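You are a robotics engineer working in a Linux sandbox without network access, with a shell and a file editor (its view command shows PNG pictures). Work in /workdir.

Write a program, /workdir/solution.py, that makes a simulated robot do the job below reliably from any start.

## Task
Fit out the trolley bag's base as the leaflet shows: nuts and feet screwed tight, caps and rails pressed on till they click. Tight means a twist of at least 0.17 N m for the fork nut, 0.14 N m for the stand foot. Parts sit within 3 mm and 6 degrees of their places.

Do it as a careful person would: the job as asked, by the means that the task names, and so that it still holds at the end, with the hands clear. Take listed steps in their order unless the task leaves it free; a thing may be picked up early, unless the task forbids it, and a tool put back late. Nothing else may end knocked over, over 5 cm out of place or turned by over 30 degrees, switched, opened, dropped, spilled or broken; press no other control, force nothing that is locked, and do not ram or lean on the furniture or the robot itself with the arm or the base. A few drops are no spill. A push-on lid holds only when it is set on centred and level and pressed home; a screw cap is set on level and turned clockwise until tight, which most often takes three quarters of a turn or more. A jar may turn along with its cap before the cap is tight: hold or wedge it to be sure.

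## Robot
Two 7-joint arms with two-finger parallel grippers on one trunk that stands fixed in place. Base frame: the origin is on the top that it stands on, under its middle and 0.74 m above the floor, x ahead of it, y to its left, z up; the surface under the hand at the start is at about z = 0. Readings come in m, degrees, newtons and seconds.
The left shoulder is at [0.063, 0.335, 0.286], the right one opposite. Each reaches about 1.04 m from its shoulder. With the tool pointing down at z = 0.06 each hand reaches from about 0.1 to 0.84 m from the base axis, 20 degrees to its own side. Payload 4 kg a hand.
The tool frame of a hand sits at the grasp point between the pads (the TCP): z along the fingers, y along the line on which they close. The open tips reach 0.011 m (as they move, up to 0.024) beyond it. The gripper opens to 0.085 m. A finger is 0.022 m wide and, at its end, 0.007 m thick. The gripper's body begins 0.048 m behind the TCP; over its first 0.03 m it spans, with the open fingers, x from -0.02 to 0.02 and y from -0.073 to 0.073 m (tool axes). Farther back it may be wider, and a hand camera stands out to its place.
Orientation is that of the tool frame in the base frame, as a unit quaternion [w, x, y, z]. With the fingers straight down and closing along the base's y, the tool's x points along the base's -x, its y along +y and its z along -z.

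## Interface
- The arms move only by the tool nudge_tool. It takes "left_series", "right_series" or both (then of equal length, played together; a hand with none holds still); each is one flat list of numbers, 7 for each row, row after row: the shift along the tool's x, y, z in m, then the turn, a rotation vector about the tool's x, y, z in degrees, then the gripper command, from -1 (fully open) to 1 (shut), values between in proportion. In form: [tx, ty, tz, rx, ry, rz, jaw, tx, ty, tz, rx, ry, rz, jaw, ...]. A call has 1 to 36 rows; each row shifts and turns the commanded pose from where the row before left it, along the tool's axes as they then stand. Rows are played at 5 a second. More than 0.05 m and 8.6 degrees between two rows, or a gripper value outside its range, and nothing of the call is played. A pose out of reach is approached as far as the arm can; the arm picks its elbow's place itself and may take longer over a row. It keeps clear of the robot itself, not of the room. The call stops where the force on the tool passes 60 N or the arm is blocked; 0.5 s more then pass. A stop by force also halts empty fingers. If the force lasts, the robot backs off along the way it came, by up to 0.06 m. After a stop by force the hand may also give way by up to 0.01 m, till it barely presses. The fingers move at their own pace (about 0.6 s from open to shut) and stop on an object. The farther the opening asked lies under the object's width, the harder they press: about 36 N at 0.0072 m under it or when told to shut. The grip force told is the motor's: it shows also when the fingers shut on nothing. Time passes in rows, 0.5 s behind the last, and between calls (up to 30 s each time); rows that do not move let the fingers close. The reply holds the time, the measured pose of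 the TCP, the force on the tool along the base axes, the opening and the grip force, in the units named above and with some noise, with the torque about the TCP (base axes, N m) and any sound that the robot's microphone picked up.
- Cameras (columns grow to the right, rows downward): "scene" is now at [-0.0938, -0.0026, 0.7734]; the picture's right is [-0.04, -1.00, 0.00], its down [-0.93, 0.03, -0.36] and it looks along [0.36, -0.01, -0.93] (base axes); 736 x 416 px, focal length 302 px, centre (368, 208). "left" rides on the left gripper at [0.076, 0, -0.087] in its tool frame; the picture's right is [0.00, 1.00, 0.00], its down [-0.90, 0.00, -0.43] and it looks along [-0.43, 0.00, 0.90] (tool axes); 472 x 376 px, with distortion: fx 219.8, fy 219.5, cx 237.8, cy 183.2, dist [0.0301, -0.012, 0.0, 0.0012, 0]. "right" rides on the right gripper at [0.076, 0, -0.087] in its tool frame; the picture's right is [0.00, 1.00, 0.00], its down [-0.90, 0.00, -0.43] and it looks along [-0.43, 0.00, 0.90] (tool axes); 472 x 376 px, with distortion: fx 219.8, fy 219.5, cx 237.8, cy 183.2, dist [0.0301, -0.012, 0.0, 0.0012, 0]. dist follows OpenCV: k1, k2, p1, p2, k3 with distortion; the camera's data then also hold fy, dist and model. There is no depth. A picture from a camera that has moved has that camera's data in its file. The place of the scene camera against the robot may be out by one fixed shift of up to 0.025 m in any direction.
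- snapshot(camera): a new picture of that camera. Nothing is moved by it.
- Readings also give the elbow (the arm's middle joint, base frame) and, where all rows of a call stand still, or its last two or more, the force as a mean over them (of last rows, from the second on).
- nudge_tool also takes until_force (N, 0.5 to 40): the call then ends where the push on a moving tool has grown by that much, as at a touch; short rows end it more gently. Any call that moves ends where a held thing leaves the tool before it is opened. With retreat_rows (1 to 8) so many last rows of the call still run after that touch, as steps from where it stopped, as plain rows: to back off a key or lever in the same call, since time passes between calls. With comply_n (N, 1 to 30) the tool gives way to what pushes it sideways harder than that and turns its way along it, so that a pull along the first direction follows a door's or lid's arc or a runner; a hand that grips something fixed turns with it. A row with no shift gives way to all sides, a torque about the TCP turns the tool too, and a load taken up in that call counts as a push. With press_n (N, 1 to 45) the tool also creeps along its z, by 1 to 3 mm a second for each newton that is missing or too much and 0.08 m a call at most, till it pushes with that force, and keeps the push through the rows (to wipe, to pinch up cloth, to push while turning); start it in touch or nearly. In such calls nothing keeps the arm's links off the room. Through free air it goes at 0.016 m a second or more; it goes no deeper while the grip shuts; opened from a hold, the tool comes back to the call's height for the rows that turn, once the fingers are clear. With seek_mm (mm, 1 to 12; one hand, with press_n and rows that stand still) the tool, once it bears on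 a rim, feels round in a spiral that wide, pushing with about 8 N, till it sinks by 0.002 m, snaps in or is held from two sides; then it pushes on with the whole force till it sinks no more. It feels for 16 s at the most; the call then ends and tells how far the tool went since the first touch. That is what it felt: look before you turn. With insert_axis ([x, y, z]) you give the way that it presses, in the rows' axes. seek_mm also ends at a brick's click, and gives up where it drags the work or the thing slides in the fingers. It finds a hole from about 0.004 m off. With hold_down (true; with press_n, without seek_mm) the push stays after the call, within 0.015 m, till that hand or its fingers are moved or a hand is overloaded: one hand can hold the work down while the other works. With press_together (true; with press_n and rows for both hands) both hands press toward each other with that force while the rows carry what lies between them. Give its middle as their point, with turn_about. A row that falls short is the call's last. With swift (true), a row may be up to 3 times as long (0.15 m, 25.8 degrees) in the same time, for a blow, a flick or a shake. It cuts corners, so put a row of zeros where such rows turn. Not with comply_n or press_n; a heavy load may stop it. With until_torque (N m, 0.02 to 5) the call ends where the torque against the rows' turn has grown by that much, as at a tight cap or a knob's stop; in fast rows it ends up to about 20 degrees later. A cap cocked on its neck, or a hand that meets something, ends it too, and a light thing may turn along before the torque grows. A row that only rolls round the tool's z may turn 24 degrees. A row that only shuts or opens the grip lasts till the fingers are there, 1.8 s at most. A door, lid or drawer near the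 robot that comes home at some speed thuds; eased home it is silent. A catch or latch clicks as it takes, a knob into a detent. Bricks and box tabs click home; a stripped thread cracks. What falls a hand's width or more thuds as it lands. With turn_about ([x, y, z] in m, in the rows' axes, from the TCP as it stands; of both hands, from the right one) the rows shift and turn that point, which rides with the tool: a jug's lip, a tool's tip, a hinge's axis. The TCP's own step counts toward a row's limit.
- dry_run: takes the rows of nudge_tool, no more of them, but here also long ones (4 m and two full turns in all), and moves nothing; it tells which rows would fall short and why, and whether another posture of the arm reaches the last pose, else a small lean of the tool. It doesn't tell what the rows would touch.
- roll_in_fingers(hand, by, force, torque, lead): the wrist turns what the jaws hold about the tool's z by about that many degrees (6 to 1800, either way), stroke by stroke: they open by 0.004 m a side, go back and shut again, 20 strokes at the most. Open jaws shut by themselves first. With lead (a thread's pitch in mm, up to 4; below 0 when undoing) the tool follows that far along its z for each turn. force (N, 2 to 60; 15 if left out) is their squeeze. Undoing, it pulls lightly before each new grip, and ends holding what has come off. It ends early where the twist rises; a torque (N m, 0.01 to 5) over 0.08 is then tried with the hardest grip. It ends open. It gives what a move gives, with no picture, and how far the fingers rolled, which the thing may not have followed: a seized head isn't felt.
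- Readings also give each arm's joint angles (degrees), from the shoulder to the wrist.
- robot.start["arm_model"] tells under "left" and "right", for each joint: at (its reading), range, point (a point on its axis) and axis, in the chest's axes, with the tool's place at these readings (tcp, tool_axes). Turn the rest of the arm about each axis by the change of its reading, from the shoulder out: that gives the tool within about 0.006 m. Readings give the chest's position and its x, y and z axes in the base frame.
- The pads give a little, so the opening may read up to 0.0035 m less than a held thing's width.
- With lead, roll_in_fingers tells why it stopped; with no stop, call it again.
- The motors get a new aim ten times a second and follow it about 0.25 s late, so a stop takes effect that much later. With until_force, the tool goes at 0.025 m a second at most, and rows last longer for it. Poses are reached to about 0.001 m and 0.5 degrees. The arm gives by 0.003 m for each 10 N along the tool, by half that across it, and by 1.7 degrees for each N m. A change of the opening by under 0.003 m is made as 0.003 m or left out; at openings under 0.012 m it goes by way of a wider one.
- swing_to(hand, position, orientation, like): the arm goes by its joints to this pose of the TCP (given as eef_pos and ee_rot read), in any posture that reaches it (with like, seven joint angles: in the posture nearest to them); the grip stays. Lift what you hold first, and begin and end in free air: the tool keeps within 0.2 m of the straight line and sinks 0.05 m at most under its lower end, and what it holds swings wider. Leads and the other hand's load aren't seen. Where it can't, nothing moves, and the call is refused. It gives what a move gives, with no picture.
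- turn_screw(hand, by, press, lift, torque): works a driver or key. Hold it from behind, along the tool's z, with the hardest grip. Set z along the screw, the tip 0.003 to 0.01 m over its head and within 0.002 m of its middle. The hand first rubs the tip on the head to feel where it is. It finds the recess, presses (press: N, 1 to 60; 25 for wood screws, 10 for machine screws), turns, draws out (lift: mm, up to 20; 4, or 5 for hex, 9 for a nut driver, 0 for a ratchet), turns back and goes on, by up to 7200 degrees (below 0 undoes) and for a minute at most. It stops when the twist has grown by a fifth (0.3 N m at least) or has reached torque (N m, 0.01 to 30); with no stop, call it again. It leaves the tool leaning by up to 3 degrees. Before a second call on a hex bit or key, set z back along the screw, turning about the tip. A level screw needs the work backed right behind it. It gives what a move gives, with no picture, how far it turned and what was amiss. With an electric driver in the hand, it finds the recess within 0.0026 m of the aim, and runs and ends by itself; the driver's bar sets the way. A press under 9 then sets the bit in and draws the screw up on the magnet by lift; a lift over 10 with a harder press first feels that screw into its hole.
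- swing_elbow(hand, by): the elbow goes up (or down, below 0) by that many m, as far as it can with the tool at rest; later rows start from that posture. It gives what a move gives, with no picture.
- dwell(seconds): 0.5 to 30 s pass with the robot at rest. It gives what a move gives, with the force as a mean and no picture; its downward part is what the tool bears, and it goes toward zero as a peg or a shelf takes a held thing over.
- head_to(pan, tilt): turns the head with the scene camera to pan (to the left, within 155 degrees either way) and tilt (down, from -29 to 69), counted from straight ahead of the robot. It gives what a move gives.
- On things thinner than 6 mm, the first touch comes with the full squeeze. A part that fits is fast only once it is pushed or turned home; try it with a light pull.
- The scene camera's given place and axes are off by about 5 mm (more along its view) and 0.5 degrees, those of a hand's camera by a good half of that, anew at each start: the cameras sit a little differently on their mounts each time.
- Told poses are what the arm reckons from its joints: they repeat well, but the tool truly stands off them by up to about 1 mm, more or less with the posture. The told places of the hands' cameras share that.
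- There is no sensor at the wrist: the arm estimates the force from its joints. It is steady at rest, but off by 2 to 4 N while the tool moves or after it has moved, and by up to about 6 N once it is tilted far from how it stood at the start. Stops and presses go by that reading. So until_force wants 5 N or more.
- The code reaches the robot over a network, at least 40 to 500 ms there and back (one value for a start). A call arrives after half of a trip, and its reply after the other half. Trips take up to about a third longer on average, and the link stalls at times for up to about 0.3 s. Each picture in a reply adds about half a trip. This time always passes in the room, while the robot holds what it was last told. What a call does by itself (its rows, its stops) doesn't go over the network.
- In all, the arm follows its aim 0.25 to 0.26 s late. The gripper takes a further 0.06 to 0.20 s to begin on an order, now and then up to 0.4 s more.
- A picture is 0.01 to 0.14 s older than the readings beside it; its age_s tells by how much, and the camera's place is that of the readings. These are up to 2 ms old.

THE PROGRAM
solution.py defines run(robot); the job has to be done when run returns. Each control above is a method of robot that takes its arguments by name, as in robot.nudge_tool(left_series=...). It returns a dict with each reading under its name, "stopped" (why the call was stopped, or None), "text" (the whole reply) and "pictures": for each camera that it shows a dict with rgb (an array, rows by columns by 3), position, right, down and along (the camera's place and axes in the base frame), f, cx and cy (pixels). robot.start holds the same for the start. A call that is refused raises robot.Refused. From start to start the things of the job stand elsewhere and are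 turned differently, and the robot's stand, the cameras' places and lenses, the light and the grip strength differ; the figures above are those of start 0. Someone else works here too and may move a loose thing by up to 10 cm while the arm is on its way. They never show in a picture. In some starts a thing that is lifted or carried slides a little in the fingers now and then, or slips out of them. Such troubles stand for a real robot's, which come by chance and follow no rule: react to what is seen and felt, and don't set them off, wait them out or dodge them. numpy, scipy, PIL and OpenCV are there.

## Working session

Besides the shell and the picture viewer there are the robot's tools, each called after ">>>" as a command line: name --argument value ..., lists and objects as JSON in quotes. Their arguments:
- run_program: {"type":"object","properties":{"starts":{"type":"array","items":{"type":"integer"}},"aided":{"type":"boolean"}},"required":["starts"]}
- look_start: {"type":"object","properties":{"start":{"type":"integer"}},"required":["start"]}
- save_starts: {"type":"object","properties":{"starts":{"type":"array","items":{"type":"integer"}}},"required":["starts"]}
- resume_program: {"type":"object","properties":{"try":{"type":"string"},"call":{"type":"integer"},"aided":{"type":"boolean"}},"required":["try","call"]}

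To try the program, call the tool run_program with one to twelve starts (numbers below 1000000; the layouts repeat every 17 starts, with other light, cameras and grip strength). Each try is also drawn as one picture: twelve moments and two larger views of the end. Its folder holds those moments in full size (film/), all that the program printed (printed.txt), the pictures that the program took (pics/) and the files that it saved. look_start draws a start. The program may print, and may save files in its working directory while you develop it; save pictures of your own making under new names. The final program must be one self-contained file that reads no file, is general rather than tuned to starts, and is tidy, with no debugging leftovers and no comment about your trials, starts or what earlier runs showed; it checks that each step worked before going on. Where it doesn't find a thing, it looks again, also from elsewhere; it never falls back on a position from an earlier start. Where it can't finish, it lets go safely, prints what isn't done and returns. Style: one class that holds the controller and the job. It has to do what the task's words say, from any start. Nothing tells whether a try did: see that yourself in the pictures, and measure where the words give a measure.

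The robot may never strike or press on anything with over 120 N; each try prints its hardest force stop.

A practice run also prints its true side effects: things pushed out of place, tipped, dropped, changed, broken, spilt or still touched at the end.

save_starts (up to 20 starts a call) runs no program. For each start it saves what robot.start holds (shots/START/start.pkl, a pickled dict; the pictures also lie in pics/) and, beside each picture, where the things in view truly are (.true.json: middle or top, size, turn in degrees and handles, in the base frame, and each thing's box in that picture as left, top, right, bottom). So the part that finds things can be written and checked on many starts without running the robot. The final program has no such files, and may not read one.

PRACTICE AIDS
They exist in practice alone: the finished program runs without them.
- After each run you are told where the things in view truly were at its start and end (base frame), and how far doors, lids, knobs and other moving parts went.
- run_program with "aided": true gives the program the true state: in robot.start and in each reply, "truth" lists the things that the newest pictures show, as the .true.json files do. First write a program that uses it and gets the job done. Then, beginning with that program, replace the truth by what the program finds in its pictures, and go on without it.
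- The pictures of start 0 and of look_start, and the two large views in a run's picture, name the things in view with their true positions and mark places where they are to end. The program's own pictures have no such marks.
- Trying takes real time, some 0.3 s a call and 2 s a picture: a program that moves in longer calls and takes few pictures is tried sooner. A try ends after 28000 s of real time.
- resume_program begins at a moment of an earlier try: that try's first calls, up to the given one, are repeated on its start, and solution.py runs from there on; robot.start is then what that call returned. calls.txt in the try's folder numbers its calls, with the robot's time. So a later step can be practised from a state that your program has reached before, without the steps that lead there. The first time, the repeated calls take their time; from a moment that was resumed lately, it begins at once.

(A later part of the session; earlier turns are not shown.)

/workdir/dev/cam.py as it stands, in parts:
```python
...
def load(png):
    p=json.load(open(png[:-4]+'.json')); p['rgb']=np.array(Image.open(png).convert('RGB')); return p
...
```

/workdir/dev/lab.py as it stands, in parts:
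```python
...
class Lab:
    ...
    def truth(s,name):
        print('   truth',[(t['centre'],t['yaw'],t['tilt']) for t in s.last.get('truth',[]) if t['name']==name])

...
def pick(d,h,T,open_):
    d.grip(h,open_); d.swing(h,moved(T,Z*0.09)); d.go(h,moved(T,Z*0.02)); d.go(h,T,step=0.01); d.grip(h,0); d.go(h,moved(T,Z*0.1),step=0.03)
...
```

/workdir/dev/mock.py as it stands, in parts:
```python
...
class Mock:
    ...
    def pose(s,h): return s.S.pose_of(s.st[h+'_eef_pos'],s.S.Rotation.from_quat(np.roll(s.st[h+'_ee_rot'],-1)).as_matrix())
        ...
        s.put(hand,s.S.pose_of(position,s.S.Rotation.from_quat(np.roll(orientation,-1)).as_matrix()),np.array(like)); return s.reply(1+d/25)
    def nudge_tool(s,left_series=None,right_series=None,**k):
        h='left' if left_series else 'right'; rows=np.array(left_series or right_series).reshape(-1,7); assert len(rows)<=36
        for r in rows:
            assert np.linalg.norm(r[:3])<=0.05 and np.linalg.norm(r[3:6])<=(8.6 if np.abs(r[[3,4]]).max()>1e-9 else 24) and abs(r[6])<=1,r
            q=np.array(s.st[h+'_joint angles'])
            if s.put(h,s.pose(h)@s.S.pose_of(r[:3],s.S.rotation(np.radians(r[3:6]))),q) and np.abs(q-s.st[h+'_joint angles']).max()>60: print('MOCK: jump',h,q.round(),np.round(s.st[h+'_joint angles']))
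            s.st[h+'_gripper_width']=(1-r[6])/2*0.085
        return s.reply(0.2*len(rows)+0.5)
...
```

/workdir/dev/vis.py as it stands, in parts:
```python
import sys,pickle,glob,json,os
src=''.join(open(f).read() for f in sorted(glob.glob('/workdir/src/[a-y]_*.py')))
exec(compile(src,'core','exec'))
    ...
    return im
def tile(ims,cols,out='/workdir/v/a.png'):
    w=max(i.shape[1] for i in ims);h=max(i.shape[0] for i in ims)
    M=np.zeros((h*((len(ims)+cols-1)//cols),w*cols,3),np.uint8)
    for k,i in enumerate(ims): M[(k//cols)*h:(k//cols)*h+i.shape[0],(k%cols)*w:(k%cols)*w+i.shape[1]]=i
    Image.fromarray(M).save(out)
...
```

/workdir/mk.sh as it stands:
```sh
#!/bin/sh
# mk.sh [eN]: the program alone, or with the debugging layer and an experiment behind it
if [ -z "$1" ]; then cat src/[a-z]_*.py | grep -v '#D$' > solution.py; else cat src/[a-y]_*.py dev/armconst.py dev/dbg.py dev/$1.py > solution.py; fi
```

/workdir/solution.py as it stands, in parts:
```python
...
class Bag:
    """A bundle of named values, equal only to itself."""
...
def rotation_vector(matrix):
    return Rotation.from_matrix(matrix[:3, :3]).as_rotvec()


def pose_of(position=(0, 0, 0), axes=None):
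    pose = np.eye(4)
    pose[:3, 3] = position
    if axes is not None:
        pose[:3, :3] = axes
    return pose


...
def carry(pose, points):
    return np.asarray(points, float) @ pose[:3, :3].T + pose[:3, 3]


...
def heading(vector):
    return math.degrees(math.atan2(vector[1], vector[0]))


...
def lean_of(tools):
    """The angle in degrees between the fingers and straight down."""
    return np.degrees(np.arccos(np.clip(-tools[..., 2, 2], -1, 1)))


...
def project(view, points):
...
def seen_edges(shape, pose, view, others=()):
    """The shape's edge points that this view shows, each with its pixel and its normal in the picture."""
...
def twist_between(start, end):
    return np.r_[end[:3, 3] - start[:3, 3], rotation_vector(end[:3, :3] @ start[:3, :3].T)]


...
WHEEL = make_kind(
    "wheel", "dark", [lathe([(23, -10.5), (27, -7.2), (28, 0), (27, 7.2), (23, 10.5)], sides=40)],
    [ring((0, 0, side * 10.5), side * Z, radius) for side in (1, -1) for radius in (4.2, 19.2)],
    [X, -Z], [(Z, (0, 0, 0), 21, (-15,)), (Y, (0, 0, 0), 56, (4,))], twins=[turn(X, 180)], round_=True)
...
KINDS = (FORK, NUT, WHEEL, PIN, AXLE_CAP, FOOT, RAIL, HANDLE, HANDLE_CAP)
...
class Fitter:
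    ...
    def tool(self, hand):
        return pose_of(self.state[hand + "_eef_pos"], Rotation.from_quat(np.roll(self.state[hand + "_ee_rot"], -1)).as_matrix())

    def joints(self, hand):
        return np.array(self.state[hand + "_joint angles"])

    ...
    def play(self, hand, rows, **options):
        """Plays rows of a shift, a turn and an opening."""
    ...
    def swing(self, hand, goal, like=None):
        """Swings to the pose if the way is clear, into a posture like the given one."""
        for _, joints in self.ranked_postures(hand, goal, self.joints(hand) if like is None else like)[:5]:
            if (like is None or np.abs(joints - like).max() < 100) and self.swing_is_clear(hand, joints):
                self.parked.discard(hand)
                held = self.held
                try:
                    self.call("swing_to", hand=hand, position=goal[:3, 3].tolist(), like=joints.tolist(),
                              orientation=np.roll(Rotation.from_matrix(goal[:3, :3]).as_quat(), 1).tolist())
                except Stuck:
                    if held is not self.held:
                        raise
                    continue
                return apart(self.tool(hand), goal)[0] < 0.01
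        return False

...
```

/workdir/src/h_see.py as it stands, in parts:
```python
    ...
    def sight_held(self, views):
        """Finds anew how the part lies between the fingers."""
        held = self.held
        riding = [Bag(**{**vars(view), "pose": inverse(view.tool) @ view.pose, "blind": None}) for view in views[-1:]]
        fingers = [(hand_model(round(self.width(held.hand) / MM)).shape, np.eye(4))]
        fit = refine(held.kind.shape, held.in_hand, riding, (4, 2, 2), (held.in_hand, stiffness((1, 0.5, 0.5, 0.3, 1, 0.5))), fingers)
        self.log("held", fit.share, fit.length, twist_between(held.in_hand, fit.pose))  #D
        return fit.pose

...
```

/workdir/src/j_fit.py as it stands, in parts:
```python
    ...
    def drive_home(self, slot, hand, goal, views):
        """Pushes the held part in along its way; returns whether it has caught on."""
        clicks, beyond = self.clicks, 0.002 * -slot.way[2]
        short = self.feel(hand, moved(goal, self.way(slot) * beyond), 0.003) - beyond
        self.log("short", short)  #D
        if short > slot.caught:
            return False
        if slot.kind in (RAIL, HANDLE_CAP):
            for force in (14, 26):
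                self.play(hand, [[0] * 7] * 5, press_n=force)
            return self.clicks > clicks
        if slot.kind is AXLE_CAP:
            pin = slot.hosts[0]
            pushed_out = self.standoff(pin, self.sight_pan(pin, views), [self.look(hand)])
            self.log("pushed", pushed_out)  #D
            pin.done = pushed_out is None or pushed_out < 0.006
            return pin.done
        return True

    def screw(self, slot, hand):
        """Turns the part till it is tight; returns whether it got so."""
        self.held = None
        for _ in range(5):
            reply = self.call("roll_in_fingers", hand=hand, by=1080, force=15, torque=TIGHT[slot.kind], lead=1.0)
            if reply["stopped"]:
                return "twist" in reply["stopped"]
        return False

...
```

View /workdir/start0/pics/000_scene.png

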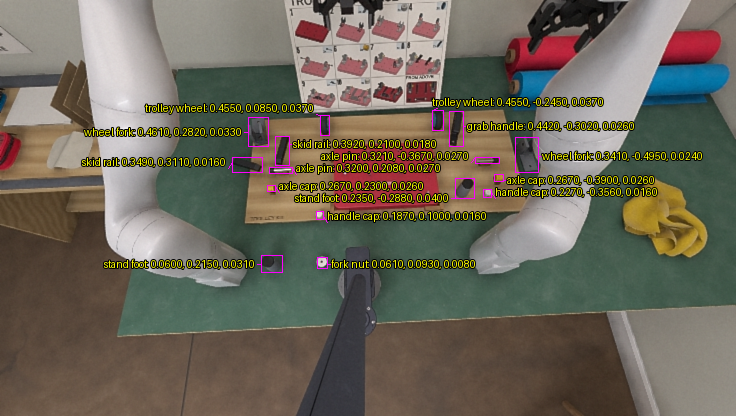

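```bash
cd /workdir && cat dev/e10.py | head -80; cat runs/013_start0/calls.txt | head -20; ls runs/013_start0; python3 -c "
import pickle
T=pickle.load(open('runs/014_start2/truth.pkl','rb'))
for t in T: print(t)
"
```

```text
import pickle,time
np.set_printoptions(precision=3,suppress=True,linewidth=170)
def aimed(target,dist,yaw,pitch,v=110):
    T=pointing_down(yaw,pitch); d=(T@CAMERA)[:3,:3]@unit([0,(v-183)/220,1])
    return moved(T,np.array(target)-d*dist-T[:3,:3]@CAMERA[:3,3])
class Data(Fitter):
    truth={}
    def call(s,control,**a):
        t=s.state['time_s']; q=[s.joints(h) for h in HANDS]; r=super().call(control,**a)
        if control=='swing_to': print('  swing',round(r['time_s']-t,1),(s.joints(a['hand'])-q[HANDS.index(a['hand'])]).round(),'off',np.abs(s.joints(a['hand'])-a['like']).max().round())
        if r.get('stopped'): print('STOP',r['stopped'])
        return r
    def snap(s,c,name):
        r=s.call('snapshot',camera=c); p=r['pictures'][c]
        p['readings']={k:v for k,v in s.state.items() if k not in('pictures','text')}
        for t in r.get('truth',[]): s.truth[(t['name'],round(t['centre'][0]*50),round(t['centre'][1]*50))]=t
        pickle.dump(p,open(f'snap_{name}.pkl','wb')); print('snap',name,s.state['time_s'])
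    def best(s,hands,cands):
        best=None
        for h in hands:
            for c,T in cands:
                if best and c>best[0]: continue
                if s.room(carry(T,s.outline(h)),s.obstacles(),0.02)<0.02: continue
                p=s.posture(h,T,OPEN,s.joints(h))
                if p and s.posture(h,s.raised(T,s.outline(h)),OPEN) and (best is None or p[0]+c<best[0]): best=(p[0]+c,h,T)
        return best
def run(robot):
    d=Data(robot); p=robot.start['pictures']['scene']
    R=np.array([p['right'],p['down'],p['along']]).T
    v=Bag(pose=pose_of(p['position'],R),focal=np.array([p['f']]*2),centre=np.array([p['cx'],p['cy']]),dist=np.zeros(5))
    a=p['rgb'].astype(float); red=((a[...,0]>1.8*a[...,1])&(a[...,2]>0.85*a[...,1])).astype(np.uint8)
    n,lab,st,cen=cv2.connectedComponentsWithStats(red); W=on_level(v,cen,PAN_TOP)
    k=max(range(1,n),key=lambda k:st[k,4]*(abs(W[k,1])<0.35 and 0.1<W[k,0]<0.4))
    c=on_level(v,np.argwhere(lab==k)[:,::-1],PAN_TOP); c=(c.min(0)+c.max(0))/2
    d.pan=pose_of(c); print('pan',c)
    for h in HANDS: d.park(h)
    d.snap('scene','scene')
    for h,side in (('left',1),('right',-1)):
        az=heading(c-d.arms[h].shoulder)
        for k,(y,pi,dist) in enumerate([(side*-60,0,0.24),(side*-150,15,0.22),(side*-240,-10,0.24)]):
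            b=d.best([h],[(abs(dy)/15+abs(dp)/10,aimed(c,dist,az+y+dy,pi+dp)) for dy in (0,-15,15,-30,30) for dp in (0,-10,10)])
            if b: d.travel(h,b[2]); d.snap(h,f'{h}_cal{k}')
        for k,t in enumerate([(c[0]+0.1,c[1]+side*0.32,0.01),(0.1,c[1]+side*0.15,0.01),(0.1,side*0.42,0.01)]):
            b=d.best([h],[(abs(pi-10)/15,aimed(t,0.33,y,pi)) for y in range(0,360,30) for pi in (-20,-5,10,25,40)])
            if b: d.travel(h,b[2]); d.snap(h,f'{h}_sur{k}')
    todo=[t for t in d.truth.values() if t['name'] in('fork nut','grab handle','handle cap','skid rail','stand foot','wheel fork')]
    for nm in ('axle cap','axle pin','trolley wheel'): todo+=[t for t in d.truth.values() if t['name']==nm][:1]
    todo.sort(key=lambda t:t['centre'][1]); pickle.dump(list(d.truth.values()),open('truth.pkl','wb'))
    d.parts=[Bag(kind=FOOT,pose=shift(*t['centre'][:2],t['foot_top_z'][1]-0.062)) for t in d.truth.values()]
    for k,t in enumerate(todo):
        P=np.array(t['centre']); top=t['foot_top_z'][1]
        b=d.best(HANDS,[(abs(pi)/8,shift(P[0],P[1],top)@pointing_down(y,pi)@shift(0,0,-0.07)) for y in range(7,360,30) for pi in (0,-15,15,-30,30,-45)])
        if not b: print('no look',t); continue
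        h,T=b[1:]
        A=[T@shift(0,s*0.07,-0.055) for s in (1,-1)]; A=[a for a in A if d.posture(h,a,OPEN)] or [T@shift(0,0,-0.055)]
        try:
            d.travel(h,A[0]); d.snap(h,f'part{k}_a'); d.slide(h,T); d.snap(h,f'part{k}_b'); print('part',k,t['name'],t['centre'],t['tilt'],h)
        except Stuck as e: print('stuck',e)
    for h in HANDS: d.park(h)
    print('cpu',time.process_time())
1 1.2 s nudge_tool
2 5.0 s swing_to
3 6.1 s nudge_tool
4 7.3 s nudge_tool
5 8.5 s nudge_tool
6 10.2 s nudge_tool
7 10.4 s snapshot
8 13.7 s swing_to
9 14.9 s nudge_tool
10 15.1 s snapshot
11 16.9 s nudge_tool
12 17.0 s snapshot
13 18.5 s nudge_tool
14 18.6 s snapshot
15 20.1 s nudge_tool
16 20.2 s snapshot
17 21.7 s nudge_tool
18 21.8 s snapshot
19 23.3 s nudge_tool
20 23.4 s snapshot
calls.txt
film
film.png
pics
printed.txt
snap_foot_held.pkl
snap_foot_hover.pkl
snap_foot_r0.pkl
snap_foot_r1.pkl
snap_foot_r2.pkl
snap_foot_r3.pkl
snap_foot_touch.pkl
snap_hc_done.pkl
snap_hc_held.pkl
snap_hc_hover.pkl
snap_hc_p.pkl
snap_hc_touch.pkl
snap_rail_done.pkl
snap_rail_p.pkl
solution.py
{'name': 'grab handle', 'centre': [0.368, -0.463, 0.026], 'size': [0.12, 0.022, 0.034], 'yaw': 99.0, 'tilt': 8, 'foot_top_z': [0.0, 0.051]}
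{'name': 'wheel fork', 'centre': [0.437, 0.155, 0.033], 'size': [0.038, 0.094, 0.048], 'yaw': -90.0, 'tilt': 0, 'foot_top_z': [0.009, 0.057]}
{'name': 'trolley wheel', 'centre': [0.455, 0.085, 0.037], 'size': [0.056, 0.056, 0.021], 'yaw': 18.0, 'tilt': 90, 'foot_top_z': [0.009, 0.065]}
{'name': 'axle pin', 'centre': [0.32, 0.208, 0.027], 'size': [0.016, 0.016, 0.063], 'yaw': -180.0, 'tilt': 90, 'foot_top_z': [0.018, 0.036]}
{'name': 'wheel fork', 'centre': [0.467, -0.35, 0.033], 'size': [0.038, 0.094, 0.048], 'yaw': 93.0, 'tilt': 0, 'foot_top_z': [0.009, 0.057]}
{'name': 'trolley wheel', 'centre': [0.455, -0.245, 0.037], 'size': [0.056, 0.056, 0.021], 'yaw': 18.0, 'tilt': 90, 'foot_top_z': [0.009, 0.065]}
{'name': 'axle pin', 'centre': [0.321, -0.367, 0.027], 'size': [0.016, 0.016, 0.063], 'yaw': 0.0, 'tilt': 90, 'foot_top_z': [0.018, 0.036]}
{'name': 'fork nut', 'centre': [0.057, 0.094, 0.008], 'size': [0.025, 0.025, 0.016], 'yaw': -14.0, 'tilt': 0, 'foot_top_z': [0.0, 0.016]}
{'name': 'axle cap', 'centre': [0.267, 0.23, 0.026], 'size': [0.018, 0.018, 0.016], 'yaw': 180.0, 'tilt': 90, 'foot_top_z': [0.015, 0.036]}
{'name': 'skid rail', 'centre': [0.395, 0.289, 0.018], 'size': [0.018, 0.092, 0.017], 'yaw': -98.0, 'tilt': 0, 'foot_top_z': [0.009, 0.026]}
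{'name': 'stand foot', 'centre': [0.295, 0.364, 0.016], 'size': [0.034, 0.034, 0.062], 'yaw': 171.0, 'tilt': 93, 'foot_top_z': [-0.009, 0.041]}
{'name': 'handle cap', 'centre': [0.119, 0.184, 0.007], 'size': [0.017, 0.017, 0.014], 'yaw': 82.0, 'tilt': 0, 'foot_top_z': [0.0, 0.014]}
{'name': 'fork nut', 'centre': [0.217, -0.417, 0.017], 'size': [0.025, 0.025, 0.016], 'yaw': 113.0, 'tilt': 0, 'foot_top_z': [0.009, 0.025]}
{'name': 'axle cap', 'centre': [0.267, -0.39, 0.026], 'size': [0.018, 0.018, 0.016], 'yaw': 0.0, 'tilt': 90, 'foot_top_z': [0.015, 0.036]}
{'name': 'skid rail', 'centre': [0.398, 0.227, 0.018], 'size': [0.018, 0.092, 0.017], 'yaw': 97.0, 'tilt': 0, 'foot_top_z': [0.009, 0.026]}
{'name': 'stand foot', 'centre': [0.233, -0.321, 0.04], 'size': [0.034, 0.034, 0.062], 'yaw': 66.0, 'tilt': 0, 'foot_top_z': [0.009, 0.071]}
```

```bash
cd /workdir && ls runs/013_start0/pics | head -8; python3 -c "
import pickle
s=pickle.load(open('shots/0/start.pkl','rb')); print(s.keys()); print(s['pictures']['left'].keys())
p=pickle.load(open('runs/014_start2/snap_scene.pkl','rb')); print(p.keys(), p['readings'].keys())"; cat runs/013_start0/pics/$(ls runs/013_start0/pics | head -1); cat runs/013_start0/printed.txt | head -40
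```

```text
064_left.json
064_left.png
067_left.json
067_left.png
069_left.json
069_left.png
071_left.json
071_left.png
dict_keys(['stopped', 'text', 'time_s', 'left_eef_pos', 'left_ee_rot', 'left_force', 'left_wrist_torque', 'left_gripper_width', 'left_gripper_force', 'left_joint angles', 'left_elbow', 'right_eef_pos', 'right_ee_rot', 'right_force', 'right_wrist_torque', 'right_gripper_width', 'right_gripper_force', 'right_joint angles', 'right_elbow', 'chest position', 'chest axes', 'head pan, tilt', 'pictures', 'arm_model'])
dict_keys(['position', 'right', 'down', 'along', 'f', 'cx', 'cy', 'fy', 'dist', 'model', 'age_s', 'rgb'])
dict_keys(['position', 'right', 'down', 'along', 'f', 'cx', 'cy', 'age_s', 'rgb', 'readings']) dict_keys(['stopped', 'time_s', 'left_eef_pos', 'left_ee_rot', 'left_force', 'left_wrist_torque', 'left_gripper_width', 'left_gripper_force', 'left_joint angles', 'left_elbow', 'right_eef_pos', 'right_ee_rot', 'right_force', 'right_wrist_torque', 'right_gripper_width', 'right_gripper_force', 'right_joint angles', 'right_elbow', 'chest position', 'chest axes', 'head pan, tilt', 'truth', 'arm_model', 'taken'])
{"position": [0.2471, -0.0377, 0.1501], "right": [-0.0047, 1.0, -0.0037], "down": [0.9003, 0.0059, 0.4353], "along": [0.4353, -0.0013, -0.9003], "f": 219.8, "cx": 237.8, "cy": 183.2, "fy": 219.5, "dist": [0.0301, -0.012, 0.0, 0.0012, 0], "model": "radial", "age_s": 0.066}swing r t98.2 [ 350.3 -400.   249.8] err [ 0.3  0.  -0.2] 0.3 F [-1.7, 0.0, 1.3] w 0.0357 0.1 
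grip l t99.0 [350.2 299.5 249.6]  F [0.0, -0.5, 0.0] w 0.0399 0.1 
swing l t105.0 [322.4 -38.1 132.9] err [-0.2 -0.4  0.2] 0.3 F [-1.0, 0.4, 0.9] w 0.0399 0.1 
grip l t107.5 [323.4 -37.4  65.4]  F [-0.4, 0.3, 1.0] w 0.0178 35.6 
press12 l t109.2 [323.6 -37.7  64.7]  F [-1.4, 1.7, 12.1] w 0.0178 35.9 
     [] [0.06, -0.16, 0.22]
   truth [([0.324, -0.038, 0.047], 90.0, 0), ([0.349, 0.311, 0.016], -23.0, 9)]
press18 l t111.1 [323.2 -37.9  63.7]  F [-3.6, 4.0, 19.0] w 0.0178 35.7 
     ['heard: snap'] [0.06, 0.19, 0.36]
   truth [([0.323, -0.038, 0.046], 90.0, 0), ([0.349, 0.311, 0.016], -23.0, 9)]
press24 l t113.0 [323.3 -38.   63.7]  F [-4.2, 5.0, 23.0] w 0.0178 36.5 
     [] [0.1, 0.22, 0.37]
   truth [([0.323, -0.038, 0.046], 90.0, 0), ([0.349, 0.311, 0.016], -23.0, 9)]
press30 l t114.9 [323.4 -38.1  63.7]  F [-5.3, 6.5, 29.4] w 0.0178 35.6 
     [] [0.14, 0.25, 0.37]
   truth [([0.323, -0.038, 0.046], 90.0, 0), ([0.349, 0.311, 0.016], -23.0, 9)]
grip l t116.8 [323.3 -37.7  63.7]  F [-0.6, 0.5, 0.6] w 0.0399 0.1 
   truth [([0.323, -0.038, 0.046], 90.0, 0), ([0.349, 0.311, 0.016], -23.0, 9)]
grip l t119.0 [323.  -37.8 109.6]  F [0.0, -0.7, -0.4] w 0.0353 0.1 
swing l t121.7 [186.9 100.5 125.4] err [-0.1  0.5  0.4] 0.3 F [0.3, 0.2, 1.1] w 0.0353 0.0 
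grip l t125.0 [186.8 100.6  36.1]  F [1.3, 1.3, 1.4] w 0.0168 35.7 
   truth [([0.188, 0.099, 0.114], 128.0, 0), ([0.227, -0.356, 0.016], -14.0, 0)]
swing l t143.3 [223.5 -31.2 138.2] err [-0.1  0.5  0.5] 0.3 F [-0.5, 0.6, 0.3] w 0.0168 35.4 
   truth [([0.224, -0.032, 0.061], 98.0, 0), ([0.227, -0.356, 0.016], -14.0, 0)]
go l t146.2 [223.7 -31.9  77.6] err [ 0.1 -0.2 13.9] 0.2 F [-0.7, -0.4, 1.1] w 0.0168 35.7 stopped in row 4 (left hand): the force on the tool changed by as much as w
     [] [0.25, -0.11, 0.06]
   truth [([0.224, -0.033, 0.058], 98.0, 0), ([0.227, -0.356, 0.016], -14.0, 0)]
press10 l t148.1 [223.8 -32.4  71.1] err [ 0.2 -0.7  3.4] 0.2 F [-1.3, 3.2, 10.5] w 0.0168 35.5 
     [] [0.08, 0.06, 0.02]
   truth [([0.225, -0.033, 0.051], 98.0, 0), ([0.227, -0.356, 0.016], -14.0, 0)]
press15 l t149.9 [223.7 -32.   70.3] err [ 0.1 -0.3  2.6] 0.2 F [-2.3, 4.2, 14.9] w 0.0168 35.7 
     ['heard: snap'] [0.25, -0.06, -0.02]
   truth [([0.224, -0.033, 0.05], 99.0, 0), ([0.227, -0.356, 0.016], -14.0, 0)]
press20 l t151.8 [223.8 -32.   70. ] err [ 0.2 -0.3  2.3] 0.2 F [-2.7, 5.2, 19.3] w 0.0168 36.3 
     [] [0.25, -0.09, 0.0]
   truth [([0.224, -0.033, 0.05], 100.0, 0), ([0.227, -0.356, 0.016], -14.0, 0)]
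press25 l t153.8 [223.8 -32.6  67. ] err [ 0.2 -0.9 -0.7] 0.2 F [-2.7, 6.3, 26.2] w 0.0164 35.5 
     [] [0.29, 0.08, 0.0]
   truth [([0.224, -0.033, 0.05], 105.0, 0), ([0.227, -0.356, 0.016], -14.0, 0)]
press30 l t155.7 [223.8 -32.7  67. ] err [ 0.2 -1.  -0.7] 0.2 F [-3.1, 7.0, 28.7] w 0.0164 35.8 
```

```bash
cd /workdir && cat > dev/dbg.py <<'EOF'


# ================================================================ debugging layer
import pickle, time, traceback, sys, os
np.set_printoptions(precision=2, suppress=True, linewidth=200)
cv2.setNumThreads(1)
NAME = {k.name: k for k in KINDS}; NAME['trolley wheel'] = WHEEL
def mm(v): return (np.asarray(v) * 1000).round(1)
def mid(p): return carry(p.pose, p.kind.shape.middle)
def desc(p): return f"{p.kind.name}{(mid(p)*1000).round().astype(int)}z{p.pose[2,2]:.2f} s{getattr(p,'score',0):.0f} e{p.share:.2f} g{p.grain*1000:.1f}"
def sname(s): return s.kind.name + ' ' + 'LR'[s.side < 0]
class Pick(pickle.Pickler):
    def persistent_id(s, o):
        if isinstance(o, Bag):
            for k in KINDS:
                if o is k: return ('kind', k.name)
            return ('bag', id(o), vars(o)) if False else None
        return None
    def reducer_override(s, o):
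        if isinstance(o, Bag): return dict, (), None, None, iter([('__bag__', 1)] + list(vars(o).items()))
        return NotImplemented
class Unpick(pickle.Unpickler):
    def persistent_load(s, pid): return NAME[pid[1]]
def rebag(o, memo):
    if id(o) in memo: return memo[id(o)]
    if isinstance(o, dict):
        if '__bag__' in o:
            b = memo[id(o)] = Bag()
            for k, v in o.items():
                if k != '__bag__': setattr(b, k, rebag(v, memo))
            return b
        return {k: rebag(v, memo) for k, v in o.items()}
    if isinstance(o, list): return [rebag(v, memo) for v in o]
    return o
def load_state(path): return rebag(Unpick(open(path, 'rb')).load(), {})
class Dbg(Fitter):
    SKIP = ('robot', 'out', 'tape', 'truth', 'quiet')
    def __init__(s, robot, state=None, quiet=False):
        s.quiet = quiet; s.out = sys.stdout if quiet else open('log.txt', 'w', buffering=1); s.tape = None if quiet else open('tape.pkl', 'wb'); s.truth = []
        if state:
            vars(s).update(load_state(state)); s.robot = robot
            s.state.update({k: v for k, v in robot.start.items() if k != 'pictures'})
            s.survey = lambda: None
        else:
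            s.n = 0; super().__init__(robot)
            if s.tape: pickle.dump(robot.start, open('start.pkl', 'wb'))
    def dump(s):
        if s.quiet: return
        d = {k: v for k, v in vars(s).items() if k not in s.SKIP and not callable(v)}
        d['state'] = {k: v for k, v in s.state.items() if k != 'pictures'}
        Pick(open(f'state_{s.n}.pkl', 'wb')).dump(d)
    def log(s, *a): print(f"   [{s.n}]", *[f'{x:.4f}' if isinstance(x, float) else x for x in a], file=s.out)
    def call(s, control, **a):
        robot = s.robot
        class Tap:
            Refused = robot.Refused
            def __getattr__(_, name):
                def go(**k):
                    t0 = s.state['time_s']
                    try: r = getattr(robot, name)(**k)
                    except robot.Refused as e:
                        s.log('REFUSED', name, str(e)[:200])
                        if s.tape: pickle.dump((s.n, name, k, str(e)), s.tape); s.tape.flush()
                        raise
                    s.n += 1; s.note(name, k, r, t0); return r
                return go
        s.robot = Tap()
        try: return super().call(control, **a)
        finally: s.robot = robot
    def note(s, name, k, r, t0):
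        if s.tape:
            pics = {c: {**p, 'rgb': cv2.imencode('.png', np.asarray(p['rgb']))[1]} for c, p in r.get('pictures', {}).items()}
            pickle.dump((s.n, name, k, {**r, 'pictures': pics}), s.tape); s.tape.flush()
        if 'truth' in r: s.truth = r['truth']
        h = k.get('hand') or ('left' if 'left_series' in k else 'right' if 'right_series' in k else None)
        extra = {a: b for a, b in k.items() if a not in ('hand', 'left_series', 'right_series', 'position', 'orientation', 'like')}
        line = f"{s.n} t{r.get('time_s', 0):.0f} {name} {extra or ''}"
        if h and h + '_eef_pos' in r:
            T = pose_of(r[h + '_eef_pos'], Rotation.from_quat(np.roll(r[h + '_ee_rot'], -1)).as_matrix())
            line += f" {h[0]}{mm(T[:3,3])} l{lean_of(T):.0f} y{heading(T[:3,1]):.0f} w{r[h+'_gripper_width']*1000:.1f} F{np.round(r[h+'_force']).astype(int)}"
            if name == 'swing_to': line += f" dq{np.abs(np.array(r[h+'_joint angles'])-s.joints(h)).max():.0f} off{np.abs(np.array(r[h+'_joint angles'])-k['like']).max():.0f}"
        line += ''.join(' ' + l.upper() for l in r.get('text', '').split('\n') if l.startswith('heard'))
        if r.get('stopped'): line += ' STOP ' + r['stopped'].replace('the force on the tool changed by as much as was asked', 'touch')[:170]
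        if name == 'roll_in_fingers': line += ' // ' + ' '.join(l for l in r['text'].split('\n') if 'roll' in l)[:200]
        print(line, file=s.out)
    def true_near(s, kind, p):
        c = [t for t in s.truth if NAME.get(t['name']) is kind]
        if not c: return ''
        t = min(c, key=lambda t: np.linalg.norm(t['centre'] - p))
        return f"true-est {mm(t['centre'] - p)} yaw{t['yaw']} tilt{t['tilt']}"
    def survey(s):
        super().survey(); s.log('PAN', mm(s.pan[:3, 3]), heading(s.pan[:3, 0]), 'cpu', time.process_time())
        for p in s.parts: s.log('  part', desc(p))
    def attempt(s, slot):
        slot.tries -= 1; s.dump(); slot.tries += 1
        print(f"=== [{s.n}] t{s.state['time_s']:.0f} cpu{time.process_time():.0f} {sname(slot)} try {slot.tries}", file=s.out)
        super().attempt(slot)
    def plan(s, slot):
        p = super().plan(slot)
        s.log('plan', p and f"{p.pick.hand} {desc(p.part)} cost{p.cost:.1f} lean{lean_of(p.pick.tool):.0f} w{p.grasp.width*1000:.0f} open{p.pick.opening*1000:.0f} rest {p.rest}")
        return p
    def study(s, views, closely=False):
        old = list(s.parts); super().study(views, closely)
        for p in old:
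            if p not in s.parts: s.log('  -', desc(p))
        for p in s.parts:
            if p not in old and old: s.log('  +', desc(p), s.true_near(p.kind, mid(p)))
    def take(s, plan):
        ok = super().take(plan); s.log('take', ok); return ok
    def sight_held(s, views):
        p = super().sight_held(views); h = s.held
        s.log('  held', mm(twist_between(h.in_hand, p)[:3]), np.degrees(twist_between(h.in_hand, p)[3:]), s.true_near(h.kind, carry(s.tool(h.hand) @ p, h.kind.shape.middle)))
        return p
    def sight_pan(s, slot, views):
        old = s.pan; p = super().sight_pan(slot, views)
        s.log('  pan', mm(p[:3, 3]), np.degrees(rotation_vector(p))); return p
    def confirm(s, slot, *a):
        super().confirm(slot, *a); s.log('DONE' if slot.done else 'NOT DONE', sname(slot), s.true_near(slot.kind, carry(s.pan @ slot.pose, slot.kind.shape.middle)))
def guarded(f, job):
    try: job()
    except Exception: f.log(traceback.format_exc()); print(traceback.format_exc()[-600:])
    f.log('END cpu', time.process_time()); print(f"t{f.state['time_s']:.0f} cpu{time.process_time():.0f}")
EOF
cat > dev/full.py <<'EOF'
def run(robot):
    f = Dbg(robot); guarded(f, f.run)
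EOF
cat > dev/replay.py <<'EOF'
"""exec this: f=replay(run, n) gives a Dbg at state n whose robot answers from the tape."""
import sys,pickle,glob,json,os
src=''.join(open(f).read() for f in sorted(glob.glob('/workdir/src/[a-y]_*.py')))+open('/workdir/dev/dbg.py').read()
exec(compile(src,'core','exec'))
from PIL import Image
def tape(run):
    f=open(f'/workdir/runs/{run}/tape.pkl','rb'); out=[]
    try:
        while True: out.append(pickle.load(f))
    except Exception: return out
class End(Exception): pass
class Tape:
    class Refused(Exception): pass
    def __init__(s,run,n,until=None):
        s.t=[e for e in tape(run) if e[0]>n or (e[0]==n and isinstance(e[3],str))]; s.until=until
        s.start={} if n else pickle.load(open(f'/workdir/runs/{run}/start.pkl','rb'))
    def __getattr__(s,name):
        def go(**k):
            if not s.t: raise End('tape ends')
            n,nm,kk,r=s.t.pop(0)
            if s.until and n>s.until: raise End(n)
            if nm!=name: raise End(f'diverged at {n}: {name} against {nm}')
            if isinstance(r,str): raise s.Refused(r)
            return {**r,'pictures':{c:{**p,'rgb':cv2.imdecode(p['rgb'],-1)} for c,p in r['pictures'].items()}}
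        return go
def replay(run,n,until=None,cls=None):
    return (cls or Dbg)(Tape(run,n,until),f'/workdir/runs/{run}/state_{n}.pkl' if n else None,quiet=True)
def states(run): return sorted(int(f.split('_')[-1][:-4]) for f in glob.glob(f'/workdir/runs/{run}/state_*.pkl'))
def view_at(f,run,n,look=True,T=None):
    """The picture of call n as f would take it, with the readings of that moment."""
    T=T or tape(run)
    for m,nm,k,r in T:
        if m<n and not isinstance(r,str): f.state.update(r)
        if m==n and not isinstance(r,str):
            old=f.robot; f.robot=Tape.__new__(Tape); f.robot.t=[(m,nm,k,r)]; f.robot.until=None; f.n=n-1
            v=(f.look if look else f.shoot)(k['camera']); f.robot=old; v.rgb=v.image.astype(np.uint8); return v
def overlay(v,items,scale=4,pad=12,size=None,gamma=0.7,others=(),frame=None):
    E=[seen_edges(s,p,v,others) for s,p in items]
    allp=np.vstack([project(v,carry(p,s.corners)) for s,p in (frame or items)])
    lo=np.maximum(allp.min(0)-pad,0).astype(int); hi=np.minimum(allp.max(0)+pad,v.image.shape[1::-1]).astype(int)
    if size: scale=size/max(hi-lo)
    crop=(255*(v.image[lo[1]:hi[1],lo[0]:hi[0]]/255.)**gamma).astype(np.uint8)
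    im=cv2.resize(crop,None,fx=scale,fy=scale,interpolation=cv2.INTER_CUBIC)
    for k,e in enumerate(E):
        for q,o in zip(e.pixels,e.outline):
            a=(q-lo+0.5)*scale-0.5
            cv2.circle(im,tuple(np.round(a).astype(int)),1,[(0,255,0),(0,255,255),(255,255,0),(255,0,255)][k%4],-1)
    return im
def tile(ims,cols,out='/workdir/v/a.png'):
    w=max(i.shape[1] for i in ims);h=max(i.shape[0] for i in ims)
    M=np.zeros((h*((len(ims)+cols-1)//cols),w*cols,3),np.uint8)
    for k,i in enumerate(ims): M[(k//cols)*h:(k//cols)*h+i.shape[0],(k%cols)*w:(k%cols)*w+i.shape[1]]=i
    Image.fromarray(M).save(out)
EOF
cat > dev/pp.py <<'EOF'
"""pp.py run n n ...: the pictures of these calls, tiled into v/a.png"""
import sys,glob,cv2,numpy as np
ims=[]
for a in sys.argv[1:]:
    if '_' in a: run=a; continue
    f=glob.glob(f'/workdir/runs/{run}/pics/{int(a):03d}_*.png')[0]; im=cv2.imread(f); im=(255*(im/255)**.75).astype(np.uint8)
    if im.shape[1]>500: im=cv2.resize(im,None,fx=472/736,fy=472/736)
    cv2.putText(im,f'{run[-7:]} {a}',(4,14),0,.45,(0,255,255),1); ims.append(im)
cols=min(len(ims),3 if len(ims)!=4 else 2); M=np.zeros((376*((len(ims)+cols-1)//cols),472*cols,3),np.uint8)
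for k,i in enumerate(ims): M[k//cols*376:k//cols*376+i.shape[0],k%cols*472:k%cols*472+i.shape[1]]=i
cv2.imwrite('/workdir/v/a.png',M)
EOF
python3 - <<'EOF'
import re
p='/workdir/src/j_fit.py'; s=open(p).read()
s=s.replace("""            for force in (14, 26):
                self.play(hand, [[0] * 7] * 5, press_n=force)
""","""            for force in (13, 19, 27):
                if self.clicks == clicks:
                    self.play(hand, [[0] * 7] * 5, press_n=force)
""")
open(p,'w').write(s)
p='/workdir/src/h_see.py'; s=open(p).read()
s=s.replace("""self.log("held", fit.share, fit.length, twist_between(held.in_hand, fit.pose))""","""self.log("  held share", fit.share, fit.length)""")
open(p,'w').write(s)
EOF
cat > dev/t2.py <<'EOF'
import sys,os; sys.path[:0]=['/workdir','/workdir/dev']
import solution as S, mock
os.makedirs('/tmp/mk',exist_ok=True); os.chdir('/tmp/mk')
S.run(mock.Mock(S,int(sys.argv[1])))
EOF
./mk.sh full && export OMP_NUM_THREADS=1 OPENBLAS_NUM_THREADS=1 && timeout 200 python3 dev/t2.py 0; tail -20 /tmp/mk/log.txt
```

```text
Not done: the wheel fork on the left; it is not fast in its place.
Not done: the wheel fork on the right; it is not fast in its place.
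Not done: the fork nut on the left; it is not fast in its place.
Not done: the fork nut on the right; it is not fast in its place.
Not done: the wheel on the left; it is not fast in its place.
Not done: the wheel on the right; it is not fast in its place.
Not done: the axle pin on the left; it is not fast in its place.
Not done: the axle pin on the right; it is not fast in its place.
Not done: the axle cap on the left; it is not fast in its place.
Not done: the axle cap on the right; it is not fast in its place.
Not done: the stand foot on the left; it is not fast in its place.
Not done: the stand foot on the right; it is not fast in its place.
Not done: the skid rail on the left; it is not fast in its place.
Not done: the skid rail on the right; it is not fast in its place.
Not done: the grab handle; it is not fast in its place.
Not done: the handle cap on the left; it is not fast in its place.
Not done: the handle cap on the right; it is not fast in its place.
t1415 cpu134
1022 t1395 nudge_tool  r[ 431.3 -302.5  107. ] l2 y-106 w35.6 F[0 0 0]
   [1022] take False
=== [1022] t1395 cpu130 grab handle L try 12
   [1022] plan right grab handle[ 432 -305   27]z1.00 s6044 e0.73 ginf cost0.5 lean2 w20 open36 rest None
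1023 t1397 nudge_tool  r[ 431.3 -302.5  149. ] l2 y-106 w35.6 F[0 0 0]
1024 t1398 nudge_tool  r[ 431.3 -302.5  149. ] l2 y-106 w50.0 F[0 0 0]
1025 t1399 swing_to  r[ 416.7 -348.9  163.2] l2 y-106 w50.0 F[0 0 0] dq7 off0
1026 t1400 snapshot {'camera': 'right'}
1027 t1401 nudge_tool  r[ 431.3 -302.5  147.2] l2 y-106 w50.0 F[0 0 0]
1028 t1402 nudge_tool  r[ 431.3 -302.5  107. ] l2 y-106 w50.0 F[0 0 0]
1029 t1403 snapshot {'camera': 'right'}
1030 t1404 nudge_tool  r[ 431.3 -302.5  107. ] l2 y-106 w35.6 F[0 0 0]
1031 t1407 nudge_tool {'until_force': 6} r[ 431.8 -304.2   52. ] l2 y-106 w35.6 F[0 0 0]
1032 t1408 nudge_tool  r[ 431.8 -304.2   52. ] l2 y-106 w0.0 F[0 0 0]
1033 t1409 nudge_tool  r[ 431.8 -304.2   52. ] l2 y-106 w35.6 F[0 0 0]
1034 t1410 nudge_tool  r[ 431.3 -302.5  107. ] l2 y-106 w35.6 F[0 0 0]
   [1034] take False
1035 t1412 nudge_tool  r[ 431.3 -302.5  149. ] l2 y-106 w35.6 F[0 0 0]
1036 t1415 swing_to  r[ 270. -580.  330.] l0 y150 w35.6 F[0 0 0] dq56 off0
   [1036] END cpu 134.4461
```

```bash
cd /workdir && cat > dev/full.py <<'EOF'
class Run(Dbg):
    def attempt(s, slot):
        if os.path.exists('/workdir/stop') or s.state['time_s'] > LIMIT or sum(max(0, x.tries - 1) for x in s.slots) > EXTRA: raise RuntimeError('enough')
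        super().attempt(slot)
LIMIT, EXTRA = 900, 6
def run(robot):
    f = Run(robot); guarded(f, f.run)
EOF
sed -i 's/print(traceback.format_exc()\[-600:\])/print(traceback.format_exc()[-120:])/' dev/dbg.py; ./mk.sh full
```

```text
(no output)
```

>>> run_program --starts '[0,1,7]' --aided true

```text
start 0: the program ran to its end; ended at 478 s after 339 calls; force stops 0; side effects: none; picture: runs/015_start0/film.png
truly, at the start (base frame, m): grab handle middle [0.442, -0.302, 0.026], turned 163.0 degrees; wheel fork middle [0.461, 0.282, 0.033], turned 100.0 degrees; trolley wheel middle [0.455, 0.085, 0.037], turned -29.0 degrees; axle pin middle [0.32, 0.208, 0.027], turned -180.0 degrees; wheel fork middle [0.341, -0.495, 0.024], turned -87.0 degrees; trolley wheel middle [0.455, -0.245, 0.037], turned -29.0 degrees; axle pin middle [0.321, -0.367, 0.027], turned 0.0 degrees; fork nut middle [0.061, 0.093, 0.008], turned 124.0 degrees; axle cap middle [0.267, 0.23, 0.026], turned 180.0 degrees; skid rail middle [0.392, 0.21, 0.018], turned 79.0 degrees; stand foot middle [0.06, 0.215, 0.031], turned -76.0 degrees; handle cap middle [0.187, 0.1, 0.016], turned 127.0 degrees; axle cap middle [0.267, -0.39, 0.026], turned 0.0 degrees; skid rail middle [0.349, 0.311, 0.016], turned -23.0 degrees; stand foot middle [0.235, -0.288, 0.04], turned -95.0 degrees; handle cap middle [0.227, -0.356, 0.016], turned -14.0 degrees
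truly, at the end (base frame, m): grab handle middle [0.442, -0.302, 0.026], turned 163.0 degrees; wheel fork middle [0.46, 0.282, 0.033], turned 100.0 degrees; trolley wheel middle [0.455, 0.085, 0.037], turned -31.0 degrees; axle pin middle [0.32, 0.208, 0.027], turned -180.0 degrees; wheel fork middle [0.299, 0.135, 0.033], turned -90.0 degrees; trolley wheel middle [0.455, -0.245, 0.037], turned -32.0 degrees; axle pin middle [0.321, -0.367, 0.027], turned 0.0 degrees; fork nut middle [0.061, 0.093, 0.008], turned 124.0 degrees; axle cap middle [0.267, 0.23, 0.026], turned 180.0 degrees; skid rail middle [0.392, 0.21, 0.018], turned 79.0 degrees; stand foot middle [0.06, 0.215, 0.031], turned -76.0 degrees; handle cap middle [0.187, 0.1, 0.016], turned 127.0 degrees; axle cap middle [0.267, -0.39, 0.026], turned 0.0 degrees; skid rail middle [0.349, 0.311, 0.016], turned -23.0 degrees; stand foot middle [0.235, -0.288, 0.04], turned -95.0 degrees; handle cap middle [0.227, -0.356, 0.016], turned -14.0 degrees
                                                                      ^^^^^^^^^^^^^^^^^^^^^^^^^^^^
RuntimeError: enough

t478 cpu57

start 1: the program ran to its end; ended at 710 s after 218 calls; force stops 0; side effects: none; picture: runs/015_start1/film.png
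truly, at the start (base frame, m): grab handle middle [0.385, -0.428, 0.026], turned -84.0 degrees; wheel fork middle [0.437, 0.155, 0.033], turned -90.0 degrees; trolley wheel middle [0.455, 0.085, 0.037], turned 8.0 degrees; axle pin middle [0.32, 0.208, 0.027], turned -180.0 degrees; wheel fork middle [0.471, -0.445, 0.033], turned 89.0 degrees; trolley wheel middle [0.455, -0.245, 0.037], turned 7.0 degrees; axle pin middle [0.321, -0.367, 0.027], turned 0.0 degrees; fork nut middle [0.127, 0.207, 0.008], turned 142.0 degrees; axle cap middle [0.267, 0.23, 0.026], turned 180.0 degrees; skid rail middle [0.374, 0.308, 0.016], turned 123.0 degrees; stand foot middle [0.241, 0.093, 0.04], turned 6.0 degrees; handle cap middle [0.279, 0.147, 0.016], turned 79.0 degrees; fork nut middle [0.224, -0.417, 0.017], turned -34.0 degrees; axle cap middle [0.267, -0.39, 0.026], turned 0.0 degrees; skid rail middle [0.361, 0.194, 0.018], turned 175.0 degrees; stand foot middle [0.071, -0.208, 0.031], turned -136.0 degrees
truly, at the end (base frame, m): grab handle middle [0.385, -0.428, 0.026], turned -84.0 degrees; wheel fork middle [0.329, -0.188, 0.061], turned -89.0 degrees; trolley wheel middle [0.455, 0.085, 0.037], turned -6.0 degrees; axle pin middle [0.32, 0.208, 0.027], turned -180.0 degrees; wheel fork middle [0.329, 0.028, 0.061], turned -90.0 degrees; trolley wheel middle [0.455, -0.245, 0.037], turned -6.0 degrees; axle pin middle [0.32, -0.367, 0.027], turned 0.0 degrees; fork nut middle [0.295, 0.028, 0.051], turned 81.0 degrees; axle cap middle [0.267, 0.23, 0.026], turned 180.0 degrees; skid rail middle [0.374, 0.309, 0.016], turned 123.0 degrees; stand foot middle [0.241, 0.093, 0.04], turned 6.0 degrees; handle cap middle [0.279, 0.147, 0.016], turned 79.0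 degrees; fork nut middle [0.296, -0.188, 0.051], turned -48.0 degrees; axle cap middle [0.267, -0.39, 0.026], turned 0.0 degrees; skid rail middle [0.361, 0.194, 0.018], turned 175.0 degrees; stand foot middle [0.071, -0.208, 0.031], turned -136.0 degrees
                                                                      ^^^^^^^^^^^^^^^^^^^^^^^^^^^^
RuntimeError: enough

t710 cpu35

start 7: the program ran to its end; ended at 744 s after 224 calls; force stops 0; side effects: none; picture: runs/015_start7/film.png
truly, at the start (base frame, m): grab handle middle [0.432, -0.244, 0.026], turned -19.0 degrees; wheel fork middle [0.437, 0.255, 0.033], turned -90.0 degrees; trolley wheel middle [0.455, 0.185, 0.037], turned -38.0 degrees; axle pin middle [0.32, 0.308, 0.027], turned -180.0 degrees; wheel fork middle [0.315, -0.437, 0.024], turned 72.0 degrees; trolley wheel middle [0.455, -0.145, 0.037], turned -38.0 degrees; axle pin middle [0.321, -0.267, 0.027], turned 0.0 degrees; fork nut middle [0.225, 0.357, 0.017], turned -96.0 degrees; axle cap middle [0.267, 0.33, 0.026], turned 180.0 degrees; skid rail middle [0.393, 0.397, 0.018], turned 5.0 degrees; stand foot middle [0.051, 0.198, 0.031], turned 36.0 degrees; handle cap middle [0.185, 0.316, 0.016], turned -166.0 degrees; fork nut middle [0.186, -0.431, 0.008], turned 24.0 degrees; axle cap middle [0.267, -0.29, 0.026], turned 0.0 degrees; skid rail middle [0.309, 0.403, 0.017], turned 162.0 degrees; stand foot middle [0.114, -0.125, 0.031], turned 143.0 degrees
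truly, at the end (base frame, m): grab handle middle [0.432, -0.244, 0.026], turned -19.0 degrees; wheel fork middle [0.329, -0.088, 0.061], turned -89.0 degrees; trolley wheel middle [0.352, 0.129, 0.071], turned 0.0 degrees; axle pin middle [0.32, 0.308, 0.027], turned -180.0 degrees; wheel fork middle [0.329, 0.128, 0.061], turned -90.0 degrees; trolley wheel middle [0.455, -0.145, 0.037], turned -5.0 degrees; axle pin middle [0.321, -0.267, 0.027], turned 0.0 degrees; fork nut middle [0.297, 0.128, 0.051], turned -150.0 degrees; axle cap middle [0.267, 0.33, 0.026], turned 180.0 degrees; skid rail middle [0.393, 0.397, 0.018], turned 5.0 degrees; stand foot middle [0.051, 0.198, 0.031], turned 36.0 degrees; handle cap middle [0.185, 0.316, 0.016], turned -166.0 degrees; fork nut middle [0.296, -0.088, 0.051], turned 58.0 degrees; axle cap middle [0.267, -0.29, 0.026], turned 0.0 degrees; skid rail middle [0.309, 0.403, 0.017], turned 162.0 degrees; stand foot middle [0.114, -0.125, 0.031], turned 143.0 degrees
                                                                      ^^^^^^^^^^^^^^^^^^^^^^^^^^^^
RuntimeError: enough

t744 cpu38
```

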